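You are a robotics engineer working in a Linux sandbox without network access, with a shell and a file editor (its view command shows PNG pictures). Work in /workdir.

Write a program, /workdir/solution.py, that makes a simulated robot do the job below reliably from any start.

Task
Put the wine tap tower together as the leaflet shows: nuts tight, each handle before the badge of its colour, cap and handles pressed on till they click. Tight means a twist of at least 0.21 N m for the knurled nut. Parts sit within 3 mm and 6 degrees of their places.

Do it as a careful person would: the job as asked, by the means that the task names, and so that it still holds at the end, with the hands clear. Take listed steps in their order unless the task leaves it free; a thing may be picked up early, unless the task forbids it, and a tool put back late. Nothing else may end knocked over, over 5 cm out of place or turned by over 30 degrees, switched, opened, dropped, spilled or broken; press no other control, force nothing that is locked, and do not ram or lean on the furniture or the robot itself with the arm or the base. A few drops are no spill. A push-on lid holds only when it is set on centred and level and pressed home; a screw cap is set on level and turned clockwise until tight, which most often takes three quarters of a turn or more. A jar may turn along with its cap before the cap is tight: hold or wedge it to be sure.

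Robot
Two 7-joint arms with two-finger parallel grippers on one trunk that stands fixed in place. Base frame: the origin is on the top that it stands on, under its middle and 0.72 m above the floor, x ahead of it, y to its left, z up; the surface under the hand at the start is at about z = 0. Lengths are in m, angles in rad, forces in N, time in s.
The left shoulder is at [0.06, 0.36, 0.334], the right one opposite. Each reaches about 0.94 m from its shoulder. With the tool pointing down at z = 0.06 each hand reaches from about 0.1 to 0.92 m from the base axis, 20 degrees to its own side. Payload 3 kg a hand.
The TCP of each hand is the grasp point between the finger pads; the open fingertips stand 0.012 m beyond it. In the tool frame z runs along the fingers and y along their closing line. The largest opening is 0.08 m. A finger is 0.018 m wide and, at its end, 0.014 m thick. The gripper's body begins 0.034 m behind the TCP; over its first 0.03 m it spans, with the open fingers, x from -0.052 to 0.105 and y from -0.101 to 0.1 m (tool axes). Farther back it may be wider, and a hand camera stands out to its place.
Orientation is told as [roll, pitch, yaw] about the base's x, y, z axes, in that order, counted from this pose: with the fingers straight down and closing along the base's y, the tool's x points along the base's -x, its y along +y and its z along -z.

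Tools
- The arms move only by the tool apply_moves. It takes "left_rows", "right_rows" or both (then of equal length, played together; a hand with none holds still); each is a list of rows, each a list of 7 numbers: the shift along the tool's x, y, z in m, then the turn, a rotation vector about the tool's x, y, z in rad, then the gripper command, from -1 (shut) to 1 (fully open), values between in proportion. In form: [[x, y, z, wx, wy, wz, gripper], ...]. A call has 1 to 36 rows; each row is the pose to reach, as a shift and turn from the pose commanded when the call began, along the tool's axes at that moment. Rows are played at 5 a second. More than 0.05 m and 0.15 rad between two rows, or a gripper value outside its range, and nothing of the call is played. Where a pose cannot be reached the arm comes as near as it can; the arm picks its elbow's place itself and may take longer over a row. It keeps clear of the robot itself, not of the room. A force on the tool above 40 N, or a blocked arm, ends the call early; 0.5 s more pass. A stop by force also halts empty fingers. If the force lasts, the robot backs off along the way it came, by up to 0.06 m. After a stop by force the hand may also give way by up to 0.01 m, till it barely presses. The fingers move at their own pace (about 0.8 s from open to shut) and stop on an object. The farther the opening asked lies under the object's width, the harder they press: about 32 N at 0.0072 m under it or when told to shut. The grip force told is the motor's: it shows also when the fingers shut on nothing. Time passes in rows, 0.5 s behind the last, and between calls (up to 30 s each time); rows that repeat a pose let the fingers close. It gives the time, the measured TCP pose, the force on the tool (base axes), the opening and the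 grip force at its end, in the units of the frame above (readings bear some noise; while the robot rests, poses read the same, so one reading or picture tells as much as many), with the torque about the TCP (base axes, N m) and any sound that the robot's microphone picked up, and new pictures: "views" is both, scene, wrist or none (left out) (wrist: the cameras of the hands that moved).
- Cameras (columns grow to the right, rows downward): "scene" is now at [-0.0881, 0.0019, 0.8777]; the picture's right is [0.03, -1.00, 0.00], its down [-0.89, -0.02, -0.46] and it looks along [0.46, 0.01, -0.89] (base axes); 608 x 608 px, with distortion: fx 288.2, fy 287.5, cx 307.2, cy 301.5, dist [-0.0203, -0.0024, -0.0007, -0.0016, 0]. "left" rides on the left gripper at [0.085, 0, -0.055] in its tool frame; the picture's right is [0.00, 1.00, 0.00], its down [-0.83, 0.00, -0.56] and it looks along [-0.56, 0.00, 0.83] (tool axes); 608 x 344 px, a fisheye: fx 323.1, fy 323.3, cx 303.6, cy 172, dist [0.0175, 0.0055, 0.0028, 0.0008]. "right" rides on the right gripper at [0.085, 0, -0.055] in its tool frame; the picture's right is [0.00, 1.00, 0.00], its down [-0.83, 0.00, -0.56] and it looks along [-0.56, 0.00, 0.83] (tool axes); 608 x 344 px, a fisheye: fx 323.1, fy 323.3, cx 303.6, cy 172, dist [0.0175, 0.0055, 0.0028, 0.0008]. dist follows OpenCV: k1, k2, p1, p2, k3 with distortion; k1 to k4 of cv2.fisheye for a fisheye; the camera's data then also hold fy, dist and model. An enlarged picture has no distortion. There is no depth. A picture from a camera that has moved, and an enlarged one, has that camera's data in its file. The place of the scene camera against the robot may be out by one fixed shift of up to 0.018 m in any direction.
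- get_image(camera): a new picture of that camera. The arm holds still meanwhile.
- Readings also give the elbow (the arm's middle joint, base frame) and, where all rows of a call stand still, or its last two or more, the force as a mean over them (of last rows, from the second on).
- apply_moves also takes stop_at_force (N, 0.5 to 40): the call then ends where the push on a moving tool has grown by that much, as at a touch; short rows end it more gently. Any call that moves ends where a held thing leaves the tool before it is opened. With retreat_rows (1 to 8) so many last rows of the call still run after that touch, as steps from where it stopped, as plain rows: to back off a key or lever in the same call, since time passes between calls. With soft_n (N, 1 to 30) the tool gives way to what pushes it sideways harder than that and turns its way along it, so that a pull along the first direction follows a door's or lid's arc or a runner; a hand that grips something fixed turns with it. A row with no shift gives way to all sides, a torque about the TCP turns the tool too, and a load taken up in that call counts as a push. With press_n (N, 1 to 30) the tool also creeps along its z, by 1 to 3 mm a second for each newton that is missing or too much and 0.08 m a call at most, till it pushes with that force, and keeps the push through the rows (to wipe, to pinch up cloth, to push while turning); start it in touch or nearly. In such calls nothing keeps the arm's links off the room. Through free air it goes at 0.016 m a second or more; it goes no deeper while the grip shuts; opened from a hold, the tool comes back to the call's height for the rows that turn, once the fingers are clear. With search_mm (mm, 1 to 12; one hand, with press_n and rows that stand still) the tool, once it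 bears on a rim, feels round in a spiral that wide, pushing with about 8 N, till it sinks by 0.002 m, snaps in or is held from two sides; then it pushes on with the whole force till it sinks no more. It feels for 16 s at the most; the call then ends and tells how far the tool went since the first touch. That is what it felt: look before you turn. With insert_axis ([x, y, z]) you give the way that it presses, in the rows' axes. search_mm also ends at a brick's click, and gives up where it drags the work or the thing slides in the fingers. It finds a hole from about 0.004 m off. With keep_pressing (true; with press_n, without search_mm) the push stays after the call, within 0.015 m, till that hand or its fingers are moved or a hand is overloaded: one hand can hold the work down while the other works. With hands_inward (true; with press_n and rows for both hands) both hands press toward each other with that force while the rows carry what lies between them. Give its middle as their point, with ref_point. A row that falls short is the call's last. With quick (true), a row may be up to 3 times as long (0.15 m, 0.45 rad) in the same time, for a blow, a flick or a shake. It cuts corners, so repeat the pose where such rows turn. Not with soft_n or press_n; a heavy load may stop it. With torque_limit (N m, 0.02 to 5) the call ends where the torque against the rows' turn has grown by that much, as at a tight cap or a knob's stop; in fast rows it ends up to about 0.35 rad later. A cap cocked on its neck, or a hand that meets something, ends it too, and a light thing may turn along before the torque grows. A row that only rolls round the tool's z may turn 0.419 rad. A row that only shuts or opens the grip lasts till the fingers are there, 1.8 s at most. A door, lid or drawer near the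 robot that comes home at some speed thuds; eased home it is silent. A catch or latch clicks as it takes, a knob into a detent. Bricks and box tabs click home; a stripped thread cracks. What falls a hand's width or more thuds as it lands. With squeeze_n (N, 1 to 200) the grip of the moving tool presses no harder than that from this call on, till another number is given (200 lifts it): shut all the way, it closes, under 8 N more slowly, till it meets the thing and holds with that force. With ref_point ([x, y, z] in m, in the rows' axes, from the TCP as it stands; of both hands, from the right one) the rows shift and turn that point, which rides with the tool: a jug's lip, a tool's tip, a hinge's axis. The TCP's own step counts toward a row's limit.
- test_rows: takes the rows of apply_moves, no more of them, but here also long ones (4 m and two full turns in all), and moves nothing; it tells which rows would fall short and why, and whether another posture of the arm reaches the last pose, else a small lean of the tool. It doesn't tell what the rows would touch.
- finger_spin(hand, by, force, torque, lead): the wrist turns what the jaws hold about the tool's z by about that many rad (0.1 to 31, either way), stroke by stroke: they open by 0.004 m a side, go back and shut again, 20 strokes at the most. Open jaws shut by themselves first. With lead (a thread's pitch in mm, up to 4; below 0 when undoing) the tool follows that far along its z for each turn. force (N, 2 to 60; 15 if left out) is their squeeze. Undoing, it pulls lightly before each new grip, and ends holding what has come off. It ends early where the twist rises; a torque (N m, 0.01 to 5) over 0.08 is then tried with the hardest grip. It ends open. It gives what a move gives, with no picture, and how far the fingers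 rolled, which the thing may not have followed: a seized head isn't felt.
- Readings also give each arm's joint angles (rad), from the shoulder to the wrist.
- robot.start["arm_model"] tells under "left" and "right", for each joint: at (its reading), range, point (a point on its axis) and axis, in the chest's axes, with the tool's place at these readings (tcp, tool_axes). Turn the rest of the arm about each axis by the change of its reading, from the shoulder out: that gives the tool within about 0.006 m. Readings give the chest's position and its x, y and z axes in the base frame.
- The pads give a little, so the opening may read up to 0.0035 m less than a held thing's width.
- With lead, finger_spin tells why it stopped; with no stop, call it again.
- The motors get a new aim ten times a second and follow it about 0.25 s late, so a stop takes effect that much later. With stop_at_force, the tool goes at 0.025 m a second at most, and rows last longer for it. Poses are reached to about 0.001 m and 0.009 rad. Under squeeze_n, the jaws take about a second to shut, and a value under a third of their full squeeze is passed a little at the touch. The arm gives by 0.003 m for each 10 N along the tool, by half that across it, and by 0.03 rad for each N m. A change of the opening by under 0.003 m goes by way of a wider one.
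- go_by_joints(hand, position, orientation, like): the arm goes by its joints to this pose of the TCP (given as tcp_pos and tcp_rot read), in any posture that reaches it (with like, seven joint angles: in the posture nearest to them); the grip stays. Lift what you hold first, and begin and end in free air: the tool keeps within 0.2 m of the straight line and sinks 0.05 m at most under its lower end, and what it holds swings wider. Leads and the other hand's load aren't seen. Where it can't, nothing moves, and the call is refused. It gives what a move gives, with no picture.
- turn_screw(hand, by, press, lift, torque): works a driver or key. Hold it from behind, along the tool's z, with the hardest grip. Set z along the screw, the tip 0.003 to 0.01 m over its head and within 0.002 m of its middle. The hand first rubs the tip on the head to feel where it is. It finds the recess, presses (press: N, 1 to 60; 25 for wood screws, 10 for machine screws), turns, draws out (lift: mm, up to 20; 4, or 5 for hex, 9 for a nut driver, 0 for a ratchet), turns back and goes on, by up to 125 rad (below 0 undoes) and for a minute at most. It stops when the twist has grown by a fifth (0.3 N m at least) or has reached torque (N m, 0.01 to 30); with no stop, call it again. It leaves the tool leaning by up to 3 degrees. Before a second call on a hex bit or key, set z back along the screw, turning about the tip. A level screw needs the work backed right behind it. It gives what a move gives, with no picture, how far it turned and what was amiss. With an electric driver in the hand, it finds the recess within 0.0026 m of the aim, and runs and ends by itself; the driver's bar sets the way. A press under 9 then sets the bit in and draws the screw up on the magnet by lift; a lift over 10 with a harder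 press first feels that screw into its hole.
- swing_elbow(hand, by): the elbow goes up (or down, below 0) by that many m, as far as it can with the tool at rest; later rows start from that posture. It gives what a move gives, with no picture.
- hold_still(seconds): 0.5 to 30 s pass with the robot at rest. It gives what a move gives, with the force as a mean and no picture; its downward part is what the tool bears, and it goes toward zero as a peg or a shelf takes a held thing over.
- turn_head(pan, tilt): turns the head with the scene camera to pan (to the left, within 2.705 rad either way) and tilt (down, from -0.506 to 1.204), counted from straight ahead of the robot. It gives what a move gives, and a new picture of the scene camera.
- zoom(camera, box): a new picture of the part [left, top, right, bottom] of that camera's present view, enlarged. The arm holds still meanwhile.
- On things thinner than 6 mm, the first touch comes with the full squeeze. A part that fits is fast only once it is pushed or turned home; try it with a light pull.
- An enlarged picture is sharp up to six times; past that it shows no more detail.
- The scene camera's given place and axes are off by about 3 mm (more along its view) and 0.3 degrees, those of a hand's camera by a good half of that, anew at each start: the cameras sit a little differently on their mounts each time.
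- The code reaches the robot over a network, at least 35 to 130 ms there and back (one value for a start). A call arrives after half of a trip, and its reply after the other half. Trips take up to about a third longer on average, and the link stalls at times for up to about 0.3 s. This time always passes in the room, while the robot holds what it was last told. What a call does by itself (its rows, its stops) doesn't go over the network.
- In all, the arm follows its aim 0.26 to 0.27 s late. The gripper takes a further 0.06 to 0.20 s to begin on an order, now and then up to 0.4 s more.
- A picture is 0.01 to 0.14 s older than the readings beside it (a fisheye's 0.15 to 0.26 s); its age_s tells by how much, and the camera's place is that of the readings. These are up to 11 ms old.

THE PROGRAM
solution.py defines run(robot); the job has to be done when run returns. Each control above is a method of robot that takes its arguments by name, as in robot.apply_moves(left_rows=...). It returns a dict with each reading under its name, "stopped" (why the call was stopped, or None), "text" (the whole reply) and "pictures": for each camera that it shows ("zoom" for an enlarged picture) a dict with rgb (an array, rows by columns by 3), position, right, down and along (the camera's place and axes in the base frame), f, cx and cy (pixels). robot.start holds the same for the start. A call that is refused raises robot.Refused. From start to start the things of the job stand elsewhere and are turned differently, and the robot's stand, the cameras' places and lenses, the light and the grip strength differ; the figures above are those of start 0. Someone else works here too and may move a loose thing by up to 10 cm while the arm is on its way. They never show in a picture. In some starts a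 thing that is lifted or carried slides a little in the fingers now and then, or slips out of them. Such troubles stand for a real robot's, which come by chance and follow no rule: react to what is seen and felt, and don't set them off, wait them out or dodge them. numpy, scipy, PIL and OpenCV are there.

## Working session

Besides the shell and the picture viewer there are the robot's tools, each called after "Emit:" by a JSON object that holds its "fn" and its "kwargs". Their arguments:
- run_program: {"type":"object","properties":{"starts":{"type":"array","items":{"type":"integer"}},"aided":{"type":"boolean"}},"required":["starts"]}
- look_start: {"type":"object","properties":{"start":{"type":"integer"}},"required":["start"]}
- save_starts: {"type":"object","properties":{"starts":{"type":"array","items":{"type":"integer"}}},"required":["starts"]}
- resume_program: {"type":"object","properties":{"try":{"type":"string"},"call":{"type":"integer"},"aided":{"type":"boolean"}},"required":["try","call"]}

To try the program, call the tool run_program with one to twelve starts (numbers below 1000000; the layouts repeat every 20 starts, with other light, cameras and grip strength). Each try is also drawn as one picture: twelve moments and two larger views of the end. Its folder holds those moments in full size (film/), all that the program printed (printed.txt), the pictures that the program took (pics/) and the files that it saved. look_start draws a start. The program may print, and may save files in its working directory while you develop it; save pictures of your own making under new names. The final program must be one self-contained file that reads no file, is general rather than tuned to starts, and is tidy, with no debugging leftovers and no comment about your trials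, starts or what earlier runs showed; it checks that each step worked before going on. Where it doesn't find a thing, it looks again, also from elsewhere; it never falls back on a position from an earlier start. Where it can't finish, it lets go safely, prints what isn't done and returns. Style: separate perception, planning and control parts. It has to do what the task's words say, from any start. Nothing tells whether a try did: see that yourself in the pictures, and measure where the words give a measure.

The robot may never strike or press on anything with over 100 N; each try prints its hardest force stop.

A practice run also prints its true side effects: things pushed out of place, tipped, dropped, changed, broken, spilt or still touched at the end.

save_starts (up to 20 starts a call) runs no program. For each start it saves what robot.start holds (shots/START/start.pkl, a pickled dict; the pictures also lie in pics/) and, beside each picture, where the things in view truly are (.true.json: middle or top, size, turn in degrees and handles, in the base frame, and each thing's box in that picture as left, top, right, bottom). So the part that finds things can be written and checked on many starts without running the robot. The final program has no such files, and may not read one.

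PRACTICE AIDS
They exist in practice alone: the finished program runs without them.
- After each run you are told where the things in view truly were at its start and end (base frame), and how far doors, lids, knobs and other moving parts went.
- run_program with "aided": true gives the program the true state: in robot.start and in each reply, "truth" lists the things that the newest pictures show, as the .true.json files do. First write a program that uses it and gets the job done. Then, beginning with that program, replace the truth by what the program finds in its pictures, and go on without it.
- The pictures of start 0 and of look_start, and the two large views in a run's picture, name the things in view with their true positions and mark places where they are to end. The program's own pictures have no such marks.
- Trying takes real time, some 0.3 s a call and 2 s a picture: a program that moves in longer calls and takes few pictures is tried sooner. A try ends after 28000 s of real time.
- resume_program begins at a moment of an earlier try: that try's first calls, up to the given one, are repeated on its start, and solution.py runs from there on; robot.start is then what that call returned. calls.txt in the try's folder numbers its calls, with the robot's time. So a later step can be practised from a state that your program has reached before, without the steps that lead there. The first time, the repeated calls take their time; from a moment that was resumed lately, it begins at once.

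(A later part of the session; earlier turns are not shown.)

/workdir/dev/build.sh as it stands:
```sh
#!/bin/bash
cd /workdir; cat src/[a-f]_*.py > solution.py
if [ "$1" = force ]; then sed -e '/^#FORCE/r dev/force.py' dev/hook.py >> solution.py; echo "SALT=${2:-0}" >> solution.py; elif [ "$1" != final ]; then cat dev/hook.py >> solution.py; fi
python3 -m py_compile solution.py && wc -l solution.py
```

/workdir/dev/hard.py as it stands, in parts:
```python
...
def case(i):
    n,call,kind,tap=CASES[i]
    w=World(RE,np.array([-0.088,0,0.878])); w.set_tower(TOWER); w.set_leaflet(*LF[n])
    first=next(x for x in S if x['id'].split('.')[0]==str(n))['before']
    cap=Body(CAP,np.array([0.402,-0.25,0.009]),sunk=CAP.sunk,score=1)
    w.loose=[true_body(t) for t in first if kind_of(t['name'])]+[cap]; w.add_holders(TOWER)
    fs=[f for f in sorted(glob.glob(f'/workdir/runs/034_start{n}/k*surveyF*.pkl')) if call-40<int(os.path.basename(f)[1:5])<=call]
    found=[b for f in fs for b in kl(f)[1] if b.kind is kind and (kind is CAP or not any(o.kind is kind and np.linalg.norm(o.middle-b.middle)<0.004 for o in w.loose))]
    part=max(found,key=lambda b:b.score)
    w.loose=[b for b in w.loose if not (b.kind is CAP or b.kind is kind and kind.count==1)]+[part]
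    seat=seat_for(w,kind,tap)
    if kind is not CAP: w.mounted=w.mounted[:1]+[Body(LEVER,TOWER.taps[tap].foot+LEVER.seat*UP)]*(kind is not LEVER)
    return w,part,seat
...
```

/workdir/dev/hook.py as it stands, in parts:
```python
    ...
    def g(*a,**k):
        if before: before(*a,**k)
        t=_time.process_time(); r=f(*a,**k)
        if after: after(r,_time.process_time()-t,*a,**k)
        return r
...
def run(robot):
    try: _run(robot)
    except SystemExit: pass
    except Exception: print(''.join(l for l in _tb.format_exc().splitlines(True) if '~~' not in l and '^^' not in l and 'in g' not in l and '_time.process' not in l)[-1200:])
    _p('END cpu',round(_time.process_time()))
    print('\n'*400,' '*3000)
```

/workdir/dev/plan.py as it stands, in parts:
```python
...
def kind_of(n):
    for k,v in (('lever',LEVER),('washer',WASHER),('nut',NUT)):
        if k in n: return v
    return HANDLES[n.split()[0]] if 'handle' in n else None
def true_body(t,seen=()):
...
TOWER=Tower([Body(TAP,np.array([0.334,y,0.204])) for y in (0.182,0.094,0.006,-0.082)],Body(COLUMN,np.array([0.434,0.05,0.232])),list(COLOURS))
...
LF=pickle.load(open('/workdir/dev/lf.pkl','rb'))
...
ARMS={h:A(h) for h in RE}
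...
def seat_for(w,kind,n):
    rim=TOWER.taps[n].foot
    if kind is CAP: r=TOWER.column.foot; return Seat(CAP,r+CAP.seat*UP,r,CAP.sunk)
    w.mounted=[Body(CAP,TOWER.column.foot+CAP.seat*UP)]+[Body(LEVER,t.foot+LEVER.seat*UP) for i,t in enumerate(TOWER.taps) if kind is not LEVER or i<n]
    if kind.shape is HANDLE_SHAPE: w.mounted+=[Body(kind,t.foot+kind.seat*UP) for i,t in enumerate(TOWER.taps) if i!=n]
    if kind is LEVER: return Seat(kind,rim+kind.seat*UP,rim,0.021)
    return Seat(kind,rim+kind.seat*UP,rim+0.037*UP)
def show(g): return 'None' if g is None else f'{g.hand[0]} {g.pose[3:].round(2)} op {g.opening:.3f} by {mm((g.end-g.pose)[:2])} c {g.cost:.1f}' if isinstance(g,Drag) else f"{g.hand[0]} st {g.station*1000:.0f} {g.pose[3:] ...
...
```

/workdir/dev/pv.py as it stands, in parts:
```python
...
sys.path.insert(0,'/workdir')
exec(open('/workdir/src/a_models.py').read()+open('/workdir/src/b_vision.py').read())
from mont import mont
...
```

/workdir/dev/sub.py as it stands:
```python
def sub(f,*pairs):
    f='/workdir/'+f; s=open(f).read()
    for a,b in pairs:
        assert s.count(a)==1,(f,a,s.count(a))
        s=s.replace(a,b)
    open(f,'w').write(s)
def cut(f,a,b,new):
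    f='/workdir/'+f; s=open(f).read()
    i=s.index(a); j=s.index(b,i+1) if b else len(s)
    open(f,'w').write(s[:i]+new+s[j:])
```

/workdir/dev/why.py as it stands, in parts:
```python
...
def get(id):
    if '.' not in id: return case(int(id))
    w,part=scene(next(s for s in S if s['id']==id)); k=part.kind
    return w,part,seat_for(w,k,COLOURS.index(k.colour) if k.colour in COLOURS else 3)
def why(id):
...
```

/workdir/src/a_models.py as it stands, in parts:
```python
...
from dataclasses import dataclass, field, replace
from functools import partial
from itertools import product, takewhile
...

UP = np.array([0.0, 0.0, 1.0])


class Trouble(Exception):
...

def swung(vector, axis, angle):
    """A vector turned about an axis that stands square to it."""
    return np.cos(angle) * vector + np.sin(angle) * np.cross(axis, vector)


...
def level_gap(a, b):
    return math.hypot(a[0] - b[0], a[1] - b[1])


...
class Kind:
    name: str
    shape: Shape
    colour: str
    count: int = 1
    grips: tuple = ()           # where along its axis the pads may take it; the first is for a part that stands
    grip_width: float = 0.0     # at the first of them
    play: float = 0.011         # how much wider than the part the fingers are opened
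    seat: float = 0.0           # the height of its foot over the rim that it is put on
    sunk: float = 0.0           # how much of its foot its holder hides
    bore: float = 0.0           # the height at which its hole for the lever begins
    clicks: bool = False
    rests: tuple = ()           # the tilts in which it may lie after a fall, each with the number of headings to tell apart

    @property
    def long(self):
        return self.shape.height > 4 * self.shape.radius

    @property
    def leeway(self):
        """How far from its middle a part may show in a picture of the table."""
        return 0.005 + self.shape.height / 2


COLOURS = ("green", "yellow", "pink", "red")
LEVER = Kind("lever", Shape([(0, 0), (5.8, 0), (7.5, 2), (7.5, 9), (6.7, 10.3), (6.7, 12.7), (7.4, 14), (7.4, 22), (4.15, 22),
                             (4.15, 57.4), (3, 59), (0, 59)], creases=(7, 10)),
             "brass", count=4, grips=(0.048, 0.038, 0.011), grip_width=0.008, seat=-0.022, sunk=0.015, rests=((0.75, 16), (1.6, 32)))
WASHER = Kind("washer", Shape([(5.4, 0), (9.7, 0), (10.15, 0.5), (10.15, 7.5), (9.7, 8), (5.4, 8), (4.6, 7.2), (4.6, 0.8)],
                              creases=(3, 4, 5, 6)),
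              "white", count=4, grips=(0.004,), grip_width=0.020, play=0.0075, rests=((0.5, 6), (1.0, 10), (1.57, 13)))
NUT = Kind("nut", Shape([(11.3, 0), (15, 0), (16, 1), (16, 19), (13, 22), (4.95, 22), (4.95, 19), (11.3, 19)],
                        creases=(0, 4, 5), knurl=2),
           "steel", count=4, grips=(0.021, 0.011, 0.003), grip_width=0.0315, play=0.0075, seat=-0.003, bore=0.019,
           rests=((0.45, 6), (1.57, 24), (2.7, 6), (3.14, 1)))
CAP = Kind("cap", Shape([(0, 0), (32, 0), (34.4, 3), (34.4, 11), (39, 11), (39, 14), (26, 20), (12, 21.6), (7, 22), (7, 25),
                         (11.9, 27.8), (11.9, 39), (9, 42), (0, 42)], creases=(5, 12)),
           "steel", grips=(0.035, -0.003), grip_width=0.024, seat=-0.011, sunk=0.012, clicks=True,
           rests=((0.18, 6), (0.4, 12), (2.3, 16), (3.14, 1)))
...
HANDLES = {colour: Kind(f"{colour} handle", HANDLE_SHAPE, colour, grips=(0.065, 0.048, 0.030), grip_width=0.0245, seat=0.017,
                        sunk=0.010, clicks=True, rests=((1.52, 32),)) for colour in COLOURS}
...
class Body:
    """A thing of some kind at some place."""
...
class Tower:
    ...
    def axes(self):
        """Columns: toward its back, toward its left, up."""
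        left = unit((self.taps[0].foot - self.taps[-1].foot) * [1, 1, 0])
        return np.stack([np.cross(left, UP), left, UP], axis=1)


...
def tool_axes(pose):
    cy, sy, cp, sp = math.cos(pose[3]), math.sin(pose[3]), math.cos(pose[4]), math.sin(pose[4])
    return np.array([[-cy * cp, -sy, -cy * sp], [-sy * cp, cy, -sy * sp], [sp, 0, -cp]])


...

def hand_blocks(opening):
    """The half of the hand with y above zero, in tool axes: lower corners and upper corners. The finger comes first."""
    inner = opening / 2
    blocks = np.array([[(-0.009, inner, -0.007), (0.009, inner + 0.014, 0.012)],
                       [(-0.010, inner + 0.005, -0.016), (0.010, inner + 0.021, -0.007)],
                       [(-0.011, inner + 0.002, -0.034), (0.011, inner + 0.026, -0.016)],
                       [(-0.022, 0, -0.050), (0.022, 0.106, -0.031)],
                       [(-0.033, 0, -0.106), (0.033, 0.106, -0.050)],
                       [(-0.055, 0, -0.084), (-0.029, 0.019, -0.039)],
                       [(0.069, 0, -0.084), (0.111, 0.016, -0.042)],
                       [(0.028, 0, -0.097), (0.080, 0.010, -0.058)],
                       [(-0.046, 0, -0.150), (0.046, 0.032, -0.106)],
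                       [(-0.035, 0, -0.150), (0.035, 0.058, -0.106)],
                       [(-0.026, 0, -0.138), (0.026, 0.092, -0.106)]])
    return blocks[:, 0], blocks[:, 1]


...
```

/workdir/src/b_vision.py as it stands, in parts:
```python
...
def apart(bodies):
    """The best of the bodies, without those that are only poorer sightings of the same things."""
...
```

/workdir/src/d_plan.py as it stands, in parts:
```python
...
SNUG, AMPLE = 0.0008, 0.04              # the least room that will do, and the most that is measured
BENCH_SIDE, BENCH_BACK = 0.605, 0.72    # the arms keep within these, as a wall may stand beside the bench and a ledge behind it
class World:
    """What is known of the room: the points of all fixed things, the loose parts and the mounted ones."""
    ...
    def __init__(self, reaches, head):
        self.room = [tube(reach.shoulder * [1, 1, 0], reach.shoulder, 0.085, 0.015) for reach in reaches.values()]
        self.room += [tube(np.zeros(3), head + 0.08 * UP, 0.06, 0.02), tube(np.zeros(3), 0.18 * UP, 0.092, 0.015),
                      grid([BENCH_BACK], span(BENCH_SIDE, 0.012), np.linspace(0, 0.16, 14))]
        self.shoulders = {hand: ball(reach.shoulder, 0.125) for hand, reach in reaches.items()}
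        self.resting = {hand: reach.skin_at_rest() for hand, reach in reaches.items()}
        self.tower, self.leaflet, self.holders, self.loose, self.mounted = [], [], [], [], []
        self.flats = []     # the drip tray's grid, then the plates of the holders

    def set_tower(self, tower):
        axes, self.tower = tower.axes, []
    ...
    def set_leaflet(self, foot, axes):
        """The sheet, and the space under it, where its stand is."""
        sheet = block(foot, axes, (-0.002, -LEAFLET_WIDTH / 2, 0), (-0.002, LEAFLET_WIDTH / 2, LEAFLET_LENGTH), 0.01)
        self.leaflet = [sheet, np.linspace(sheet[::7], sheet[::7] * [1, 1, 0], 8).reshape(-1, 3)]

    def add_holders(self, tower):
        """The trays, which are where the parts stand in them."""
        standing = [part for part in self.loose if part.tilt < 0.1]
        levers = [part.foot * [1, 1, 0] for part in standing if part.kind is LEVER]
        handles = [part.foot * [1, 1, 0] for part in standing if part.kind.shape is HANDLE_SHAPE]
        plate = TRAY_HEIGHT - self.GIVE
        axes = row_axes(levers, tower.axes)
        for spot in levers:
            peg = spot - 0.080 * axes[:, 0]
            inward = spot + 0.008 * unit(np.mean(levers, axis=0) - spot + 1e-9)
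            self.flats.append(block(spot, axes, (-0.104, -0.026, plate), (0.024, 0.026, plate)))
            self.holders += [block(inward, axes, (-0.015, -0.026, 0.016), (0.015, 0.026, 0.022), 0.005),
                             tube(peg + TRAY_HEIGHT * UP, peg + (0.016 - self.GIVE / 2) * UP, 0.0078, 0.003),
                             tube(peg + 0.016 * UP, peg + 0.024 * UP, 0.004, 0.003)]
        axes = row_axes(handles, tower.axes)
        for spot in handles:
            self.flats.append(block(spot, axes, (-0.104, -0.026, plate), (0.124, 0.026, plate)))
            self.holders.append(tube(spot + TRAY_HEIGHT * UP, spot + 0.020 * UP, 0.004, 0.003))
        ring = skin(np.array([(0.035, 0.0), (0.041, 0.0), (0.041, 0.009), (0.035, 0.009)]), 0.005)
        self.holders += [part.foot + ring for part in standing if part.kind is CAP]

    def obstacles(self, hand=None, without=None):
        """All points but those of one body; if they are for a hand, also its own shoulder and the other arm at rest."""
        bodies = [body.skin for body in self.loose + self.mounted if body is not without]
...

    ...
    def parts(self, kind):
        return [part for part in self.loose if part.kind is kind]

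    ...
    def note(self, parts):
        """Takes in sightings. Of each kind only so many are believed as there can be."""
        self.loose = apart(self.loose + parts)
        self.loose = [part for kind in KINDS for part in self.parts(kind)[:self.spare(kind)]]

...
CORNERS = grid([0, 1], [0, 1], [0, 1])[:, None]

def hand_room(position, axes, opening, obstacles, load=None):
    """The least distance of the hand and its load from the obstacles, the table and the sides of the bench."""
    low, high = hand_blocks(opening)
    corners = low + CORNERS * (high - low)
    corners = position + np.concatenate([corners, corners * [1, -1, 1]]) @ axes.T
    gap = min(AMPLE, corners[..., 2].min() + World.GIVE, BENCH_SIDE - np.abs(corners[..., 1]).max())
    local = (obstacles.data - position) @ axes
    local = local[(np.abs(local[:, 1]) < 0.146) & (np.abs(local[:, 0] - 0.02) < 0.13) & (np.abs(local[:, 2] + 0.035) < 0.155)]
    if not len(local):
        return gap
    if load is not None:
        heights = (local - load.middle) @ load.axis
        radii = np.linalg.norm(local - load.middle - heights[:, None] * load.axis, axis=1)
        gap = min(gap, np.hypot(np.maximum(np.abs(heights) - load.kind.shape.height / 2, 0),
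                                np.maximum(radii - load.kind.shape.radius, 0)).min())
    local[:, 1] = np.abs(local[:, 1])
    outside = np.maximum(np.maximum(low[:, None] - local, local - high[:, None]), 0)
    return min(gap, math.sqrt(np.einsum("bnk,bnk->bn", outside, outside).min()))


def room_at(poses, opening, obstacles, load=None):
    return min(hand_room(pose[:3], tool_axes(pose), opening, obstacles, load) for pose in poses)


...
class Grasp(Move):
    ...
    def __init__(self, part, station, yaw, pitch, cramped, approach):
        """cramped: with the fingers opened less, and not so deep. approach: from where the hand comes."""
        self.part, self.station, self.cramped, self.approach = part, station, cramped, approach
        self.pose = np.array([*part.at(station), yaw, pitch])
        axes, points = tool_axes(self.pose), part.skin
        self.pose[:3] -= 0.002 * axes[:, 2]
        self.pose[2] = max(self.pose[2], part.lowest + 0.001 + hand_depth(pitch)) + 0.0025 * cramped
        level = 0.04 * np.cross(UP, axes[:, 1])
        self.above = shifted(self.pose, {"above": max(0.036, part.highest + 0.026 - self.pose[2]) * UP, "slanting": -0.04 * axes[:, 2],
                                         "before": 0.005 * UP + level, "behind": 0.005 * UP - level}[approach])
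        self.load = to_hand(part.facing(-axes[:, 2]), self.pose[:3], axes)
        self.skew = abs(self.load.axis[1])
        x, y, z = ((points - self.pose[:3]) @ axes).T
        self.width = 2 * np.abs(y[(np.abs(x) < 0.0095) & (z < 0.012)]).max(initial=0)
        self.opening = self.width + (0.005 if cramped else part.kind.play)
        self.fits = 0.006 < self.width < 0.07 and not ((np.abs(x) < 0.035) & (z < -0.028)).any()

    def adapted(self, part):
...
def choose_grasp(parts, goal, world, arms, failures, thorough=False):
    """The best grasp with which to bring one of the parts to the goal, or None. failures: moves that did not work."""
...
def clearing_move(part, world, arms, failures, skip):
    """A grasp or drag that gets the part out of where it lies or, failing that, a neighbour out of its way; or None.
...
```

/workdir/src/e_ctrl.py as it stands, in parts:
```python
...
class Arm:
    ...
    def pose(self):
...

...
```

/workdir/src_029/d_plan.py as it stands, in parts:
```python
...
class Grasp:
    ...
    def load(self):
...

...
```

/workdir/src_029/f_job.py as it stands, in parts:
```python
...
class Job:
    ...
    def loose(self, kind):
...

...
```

```bash
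cd /workdir; export OMP_NUM_THREADS=1 OPENBLAS_NUM_THREADS=1; cat > /tmp/e3.py <<'E'
exec(open('/workdir/dev/sub.py').read())
cut('src/d_plan.py','def hand_room(','def room_at(','''def point_room(local, opening, load):
    """The least distance of the hand and its load from points that are told in the tool's axes."""
    low, high = hand_blocks(opening)
    x, y, z = local.T
    x, y, z = local = local[(np.abs(y) < 0.146) & (np.abs(x - 0.02) < 0.13) & (np.abs(z + 0.035) < 0.155)].T
    squares = sum(np.maximum(np.maximum(a[:, None] - along, along - b[:, None]), 0) ** 2 for a, along, b in zip(low.T, (x, np.abs(y), z), high.T))
    gap = math.sqrt(squares.min(initial=AMPLE ** 2))
    if load is None:
        return gap
    heights = (local.T - load.middle) @ load.axis
    radii = np.linalg.norm(local.T - load.middle - heights[:, None] * load.axis, axis=1)
    return np.hypot(np.maximum(np.abs(heights) - load.kind.shape.height / 2, 0), np.maximum(radii - load.kind.shape.radius, 0)).min(initial=gap)


def hand_room(position, axes, opening, obstacles, load=None):
    """The least distance of the hand and its load from the obstacles, the table and the sides of the bench."""
    if point_room((obstacles.data[::13] - position) @ axes, opening, None) == 0:     # most clashes show in a sample
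        return 0.0
    low, high = hand_blocks(opening)
    corners = low + CORNERS * (high - low)
    corners = position + np.concatenate([corners, corners * [1, -1, 1]]) @ axes.T
    return min(point_room(obstacles.data @ axes - position @ axes, opening, load),
               corners[..., 2].min() + World.GIVE, BENCH_SIDE - np.abs(corners[..., 1]).max())


''')
sub('src/a_models.py',
('''def hand_blocks(opening):''','''@lru_cache
def hand_blocks(opening):'''),('from functools import partial','from functools import lru_cache, partial'))
E
python3 /tmp/e3.py; cat > /tmp/t3.py <<'E'
import sys; sys.argv=['x','lib']
exec(open('/workdir/dev/why.py').read())
import cProfile,pstats
w,part,seat=get('0.2')
cProfile.run('g=clearing_move(part,w,ARMS,[],0)','/tmp/p.prof'); print(show(g))
pstats.Stats('/tmp/p.prof').sort_stats('cumtime').print_stats(28)
E
timeout 550 python3 /tmp/t3.py | cut -c1-130 | grep -v "^$" | tail -34
```

```text
r [-3.06  0.95] op 0.009 by [-48.3, 12.9] c 1.9
Tue Dec 22 06:29:13 2026    /tmp/p.prof
         33990173 function calls (33989283 primitive calls) in 92.885 seconds
   Ordered by: cumulative time
   List reduced from 226 to 28 due to restriction <28>
   ncalls  tottime  percall  cumtime  percall filename:lineno(function)
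        1    0.000    0.000   92.890   92.890 {built-in method builtins.exec}
        1    0.000    0.000   92.890   92.890 <string>:1(<module>)
        1    0.000    0.000   92.890   92.890 <string>:1552(clearing_move)
     18/1    0.000    0.000   92.851   92.851 {built-in method builtins.next}
        5    0.000    0.000   92.851   18.570 <string>:1563(<genexpr>)
        2    0.001    0.000   88.923   44.462 <string>:1543(choose_drag)
        6    0.007    0.001   78.095   13.016 <string>:1285(route)
        6    0.002    0.000   64.213   10.702 <string>:1509(easiest_first)
       11    0.151    0.014   55.706    5.064 <string>:1260(wriggle)
    47409    0.435    0.000   54.736    0.001 <string>:1217(rooms)
    14760    0.522    0.000   53.096    0.004 <string>:1226(free)
    51337   11.579    0.000   38.114    0.001 <string>:1082(hand_room)
    67737    9.789    0.000   26.311    0.000 <string>:1068(point_room)
       10    0.002    0.000   22.348    2.235 <string>:1251(over)
      366    0.149    0.000   21.718    0.059 <string>:1238(climb)
    18482    1.801    0.000   21.523    0.001 <string>:1151(build)
    13717    0.455    0.000   19.953    0.001 <string>:1198(stance_like)
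    13777    1.750    0.000   18.915    0.001 <string>:1120(postures)
   170705    2.420    0.000   17.239    0.000 <string>:40(swung)
    67762    2.219    0.000   15.604    0.000 {built-in method builtins.sum}
   270948   13.385    0.000   13.385    0.000 <string>:1073(<genexpr>)
       12    0.329    0.027   10.488    0.874 <string>:1490(drags)
134767/133911    0.188    0.000   10.469    0.000 {built-in method builtins.min}
    34561    0.061    0.000    9.471    0.000 <string>:1093(room_at)
    69590    0.103    0.000    9.347    0.000 <string>:1094(<genexpr>)
```

```bash
cd /workdir; export OMP_NUM_THREADS=1 OPENBLAS_NUM_THREADS=1; sed -i 's/np\.cross(/cross(/g' src/*.py; python3 - <<'E'
exec(open('/workdir/dev/sub.py').read())
sub('src/a_models.py',('''def swung(''','''def cross(a, b):
    """Like numpy's, but much quicker for small arrays."""
    return np.einsum("ijk,...j,...k->...i", PERMUTATIONS, a, b)


def swung('''),('''UP = np.array([0.0, 0.0, 1.0])
''','''UP = np.array([0.0, 0.0, 1.0])
PERMUTATIONS = np.cross(np.eye(3)[:, None], np.eye(3))
'''))
import numpy as np,timeit
P=np.cross(np.eye(3)[:, None], np.eye(3)); a=np.random.rand(66,3); b=np.random.rand(3)
f=lambda a,b:np.einsum("ijk,...j,...k->...i",P,a,b)
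print(np.abs(f(a,b)-np.cross(a,b)).max(),[timeit.timeit(lambda:g(x,b),number=2000)/2e-3 for g in (f,np.cross) for x in (a,b)])
E
(timeout 280 python3 dev/hard.py 1 3 10 11 5 8; timeout 290 python3 dev/plan.py 0.9 3.7 7.4 10.8 2.8 6.2) 2>&1 | cut -c1-170
```

```text
0.0 [15.662540998164332, 3.8379594989237376, 32.63112650165567, 32.03391799979727]
1 (1, 174) washer drag [0.166 0.349 0.005] 0 0 r [0.47 0.6 ] op 0.080 by [17.7, -17.7] c 2.0 7
3 (2, 457) handle aside unrest 0.22 [ 0.348 -0.113  0.051] 0 0 l st 48 [ 1.08 -0.9 ] lean -0.90 skew 0.00 w 25 above c 2.2 14
10 (4, 449) handle NONE [ 0.312 -0.051  0.054] 0 0 None 13
11 (5, 120) cap aside unrest 1.09 [ 0.49  -0.365  0.023] 137 87 r st -3 [-1.62 -0.25] lean 2.14 skew 0.00 w 69 above c 3.6 1
5 (3, 118) cap aside unrest 0.23 [ 0.403 -0.252  0.035] 15 90 r st 35 [0.53 0.15] lean 0.01 skew 0.23 w 60 above c 1.8 2
8 (4, 264) nut aside unrest 0.85 [ 0.304 -0.236  0.024] 91 137 l st 21 [3.04 0.45] lean -1.14 skew 0.61 w 50 slanting c 5.9 10
0.9 handle NONE [ 0.356 -0.028  0.053] 0 0 None 76
3.7 handle NONE [ 0.432 -0.018  0.011] 86 171 None 25
10.8 lever NONE [0.381 0.211 0.007] 90 -97 None 25
7.4 lever drag [0.338 0.125 0.02 ] 90 -90 l [3.14 0.9 ] op 0.033 by [-7.5, 13.0] c 1.8 24
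2.8 washer drag [0.295 0.071 0.022] 90 62 r [2.2 0.9] op 0.080 by [-21.7, -12.5] c 1.4 13
6.2 washer drag [0.35  0.057 0.017] 0 0 l [3.06 0.95] op 0.000 by [-8.7, -5.0] c 1.7 22
Counter({('handle', 'NONE'): 2, ('washer', 'drag'): 2, ('lever', 'drag'): 1, ('lever', 'NONE'): 1}) 30.833333333333332
```

```bash
cd /workdir; export OMP_NUM_THREADS=1 OPENBLAS_NUM_THREADS=1; python3 - <<'E'
exec(open('/workdir/dev/sub.py').read())
sub('src/d_plan.py',
('''        x, y, z = ((points - self.pose[:3]) @ axes).T
''','''        local = (part.skin - self.pose[:3]) @ axes
        x, y, z = local.T
'''),
('''        axes, points = tool_axes(self.pose), part.skin
''','''        axes = tool_axes(self.pose)
'''),
('''        self.fits = 0.006 < self.width < 0.07 and not ((np.abs(x) < 0.035) & (z < -0.028)).any()
''','''        self.fits = 0.006 < self.width < (0.045 if station > 0 else 0.07) and point_room(local, 0.08, None) > 0.0025
'''),
('''        self.flats = []     # the drip tray's grid, then the plates of the holders
''','''        self.flats = []     # the drip tray's grid, then the plates of the holders
        self.berths = []    # the places where a holder takes in the foot of a part
'''),
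('''        standing = [part for part in self.loose if part.tilt < 0.1]
''','''        standing = [part for part in self.loose if part.tilt < 0.1]
        self.berths = [part.foot for part in standing]
'''),
('''        self.loose = apart(self.loose + parts)
''','''        for part in parts if self.berths else ():
            part.sunk *= any(level_gap(part.foot, berth) < 0.006 for berth in self.berths)
        self.loose = apart(self.loose + parts)
'''))
sub('src/a_models.py',("# where along its axis the pads may take it; the first is for a part that stands","# where along its axis the pads may take it; the first is for a part that stands, one below zero for its plug"))
sub('dev/hard.py',("    part=max(found,key=lambda b:b.score)\n","    part=max(found,key=lambda b:b.score); part.sunk=0\n"))
E
(timeout 280 python3 dev/hard.py 10 11 5 8 12 4; timeout 290 python3 dev/plan.py 0.9 ) 2>&1 | cut -c1-170
```

```text
10 (4, 449) handle aside unrest 0.00 [ 0.312 -0.051  0.054] 0 0 l st 48 [-2.95  0.95] lean 0.95 skew 0.00 w 24 slanting c 2.2 47
11 (5, 120) cap aside unrest 0.99 [ 0.49  -0.365  0.023] 137 87 r st -3 [-1.62 -0.45] lean 1.94 skew 0.00 w 69 above c 3.5 1
5 (3, 118) cap aside unrest 0.26 [ 0.403 -0.252  0.035] 15 90 r st -3 [0.2  1.15] lean 1.10 skew 0.26 w 68 above c 2.1 32
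8 (4, 264) nut aside unrest 1.00 [ 0.304 -0.236  0.024] 91 137 l st 11 [-3.11  0.45] lean -1.15 skew 0.71 w 37 slanting c 6.6 4
12 (1, 468) washer aside unrest 0.65 [0.307 0.347 0.018] 35 61 r st 4 [ 0.37 -0.5 ] lean -1.00 skew 0.37 w 21 above cramped c 5.6 6
4 (2, 508) lever aside unrest 0.26 [ 0.229 -0.025  0.019] 90 113 r st 48 [-1.08 -0.5 ] lean 1.07 skew 0.10 w 9 above c 3.5 52
0.9 handle NONE [ 0.356 -0.028  0.053] 0 0 None 75
Counter({('handle', 'NONE'): 1}) 75.0
```

```bash
cd /workdir; export OMP_NUM_THREADS=1 OPENBLAS_NUM_THREADS=1; python3 - <<'E'
exec(open('/workdir/dev/sub.py').read())
sub('src/d_plan.py',
('''        self.fits = 0.006 < self.width < (0.045 if station > 0 else 0.07) and point_room(local, 0.08, None) > 0.0025
''','''        holds = 0.006 < self.width < 0.045 if station > 0 else 0.066 < self.width < 0.07 and self.load.axis[2] > 0.3
        self.fits = holds and point_room(local, 0.08, None) > 0.0025
'''))
E
cat > dev/std.py <<'E'
import sys; sys.argv=['x','lib']
exec(open('/workdir/dev/why.py').read())
def std(n):
    w=World(RE,np.array([-0.088,0,0.878])); w.set_tower(TOWER); w.set_leaflet(*LF[n])
    first=next(x for x in S if x['id'].split('.')[0]==str(n))['before']
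    w.loose=[true_body(t) for t in first if kind_of(t['name'])]+[Body(CAP,np.array([0.402,-0.25,0.009]),sunk=CAP.sunk,score=1)]; w.add_holders(TOWER); out=[]
    for k,i in [(CAP,0),(LEVER,0),(WASHER,0),(NUT,0)]+[(k,i) for k in (LEVER,WASHER,NUT) for i in (1,2,3)]+[(HANDLES[c],i) for i,c in enumerate(COLOURS)]:
        t=time.process_time(); seat=seat_for(w,k,i); w.mounted=w.mounted[:5]; g=choose_grasp(w.parts(k),seat,w,ARMS,[])
        out.append(f'{k.name[:3]} {show(g).replace("skew 0.00 ","").replace("above ","")} {time.process_time()-t:.0f}s')
        if g: w.loose.remove(g.part)
    return out
with Pool(2) as P:
    for a,b in zip(*P.map(std,[0,5])): print(a,'|',b)
E
timeout 300 python3 dev/std.py; timeout 200 python3 dev/hard.py 11 5 | cut -c1-170
```

```text
cap r st 35 [0.  0.2] lean 0.20 w 24 c 1.1 2s | cap r st 35 [0.  0.2] lean 0.20 w 24 c 1.1 2s
lev l st 48 [0.  0.3] lean 0.30 w 8 c 1.0 9s | lev l st 48 [0.  0.3] lean 0.30 w 8 c 1.0 9s
was l st 4 [0.4 0.6] lean 0.60 w 20 c 1.5 4s | was l st 4 [0.4 0.6] lean 0.60 w 20 c 1.5 3s
nut l st 21 [ 0.  -0.3] lean -0.30 w 32 c 2.2 3s | nut l st 21 [0.4 0.1] lean 0.10 w 32 c 2.6 4s
lev l st 48 [0.  0.3] lean 0.30 w 8 c 1.1 6s | lev l st 48 [0.  0.3] lean 0.30 w 8 c 1.1 6s
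lev l st 48 [0.  0.2] lean 0.20 w 8 c 1.1 4s | lev l st 48 [0.  0.2] lean 0.20 w 8 c 1.1 4s
lev l st 48 [-1.   0.1] lean 0.10 w 8 c 1.2 2s | lev l st 48 [-1.   0.1] lean 0.10 w 8 c 1.2 2s
was l st 4 [0.  0.5] lean 0.50 w 20 c 1.5 3s | was l st 4 [0.  0.4] lean 0.40 w 20 c 1.3 3s
was l st 4 [0.6 0.6] lean 0.60 w 20 c 2.1 2s | was l st 4 [0.  0.4] lean 0.40 w 20 c 1.5 2s
was l st 4 [-0.4  0.5] lean 0.50 w 20 c 1.8 2s | was r st 4 [ 1.7  -0.35] lean 0.14 w 20 c 2.5 3s
nut l st 21 [-3.   0.3] lean 0.30 w 32 c 3.0 3s | nut l st 21 [ 0.  -0.2] lean -0.20 w 32 c 1.9 3s
nut l st 21 [-0.2 -0.2] lean -0.20 w 32 c 2.3 2s | nut l st 21 [0. 0.] lean 0.00 w 32 c 2.0 2s
nut l st 21 [-2.8  0.1] lean 0.10 w 32 c 2.9 2s | nut l st 21 [2.8 0.2] lean 0.20 w 32 c 2.5 2s
gre r st 65 [0.8 0.3] lean 0.30 w 25 c 1.4 3s | gre r st 65 [0.8 0.3] lean 0.30 w 25 c 1.4 3s
yel r st 65 [0.8 0.1] lean 0.10 w 25 c 1.2 2s | yel r st 65 [0.8 0.1] lean 0.10 w 25 c 1.2 2s
pin r st 65 [0.  0.4] lean 0.40 w 25 c 1.3 3s | pin r st 65 [0.  0.4] lean 0.40 w 25 c 1.3 3s
red r st 65 [0.4 0.3] lean 0.30 w 25 c 1.0 3s | red r st 65 [0.4 0.3] lean 0.30 w 25 c 1.0 3s
11 (5, 120) cap aside unrest 0.99 [ 0.49  -0.365  0.023] 137 87 r st -3 [-1.62 -0.45] lean 1.94 skew 0.00 w 69 above c 3.5 1
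5 (3, 118) cap aside unrest 0.24 [ 0.403 -0.252  0.035] 15 90 r st 35 [0.5  0.05] lean -0.08 skew 0.23 w 26 above cramped c 2.4 19
```

```bash
cd /workdir; bash dev/build.sh force 1
```

```text
2479 solution.py
```

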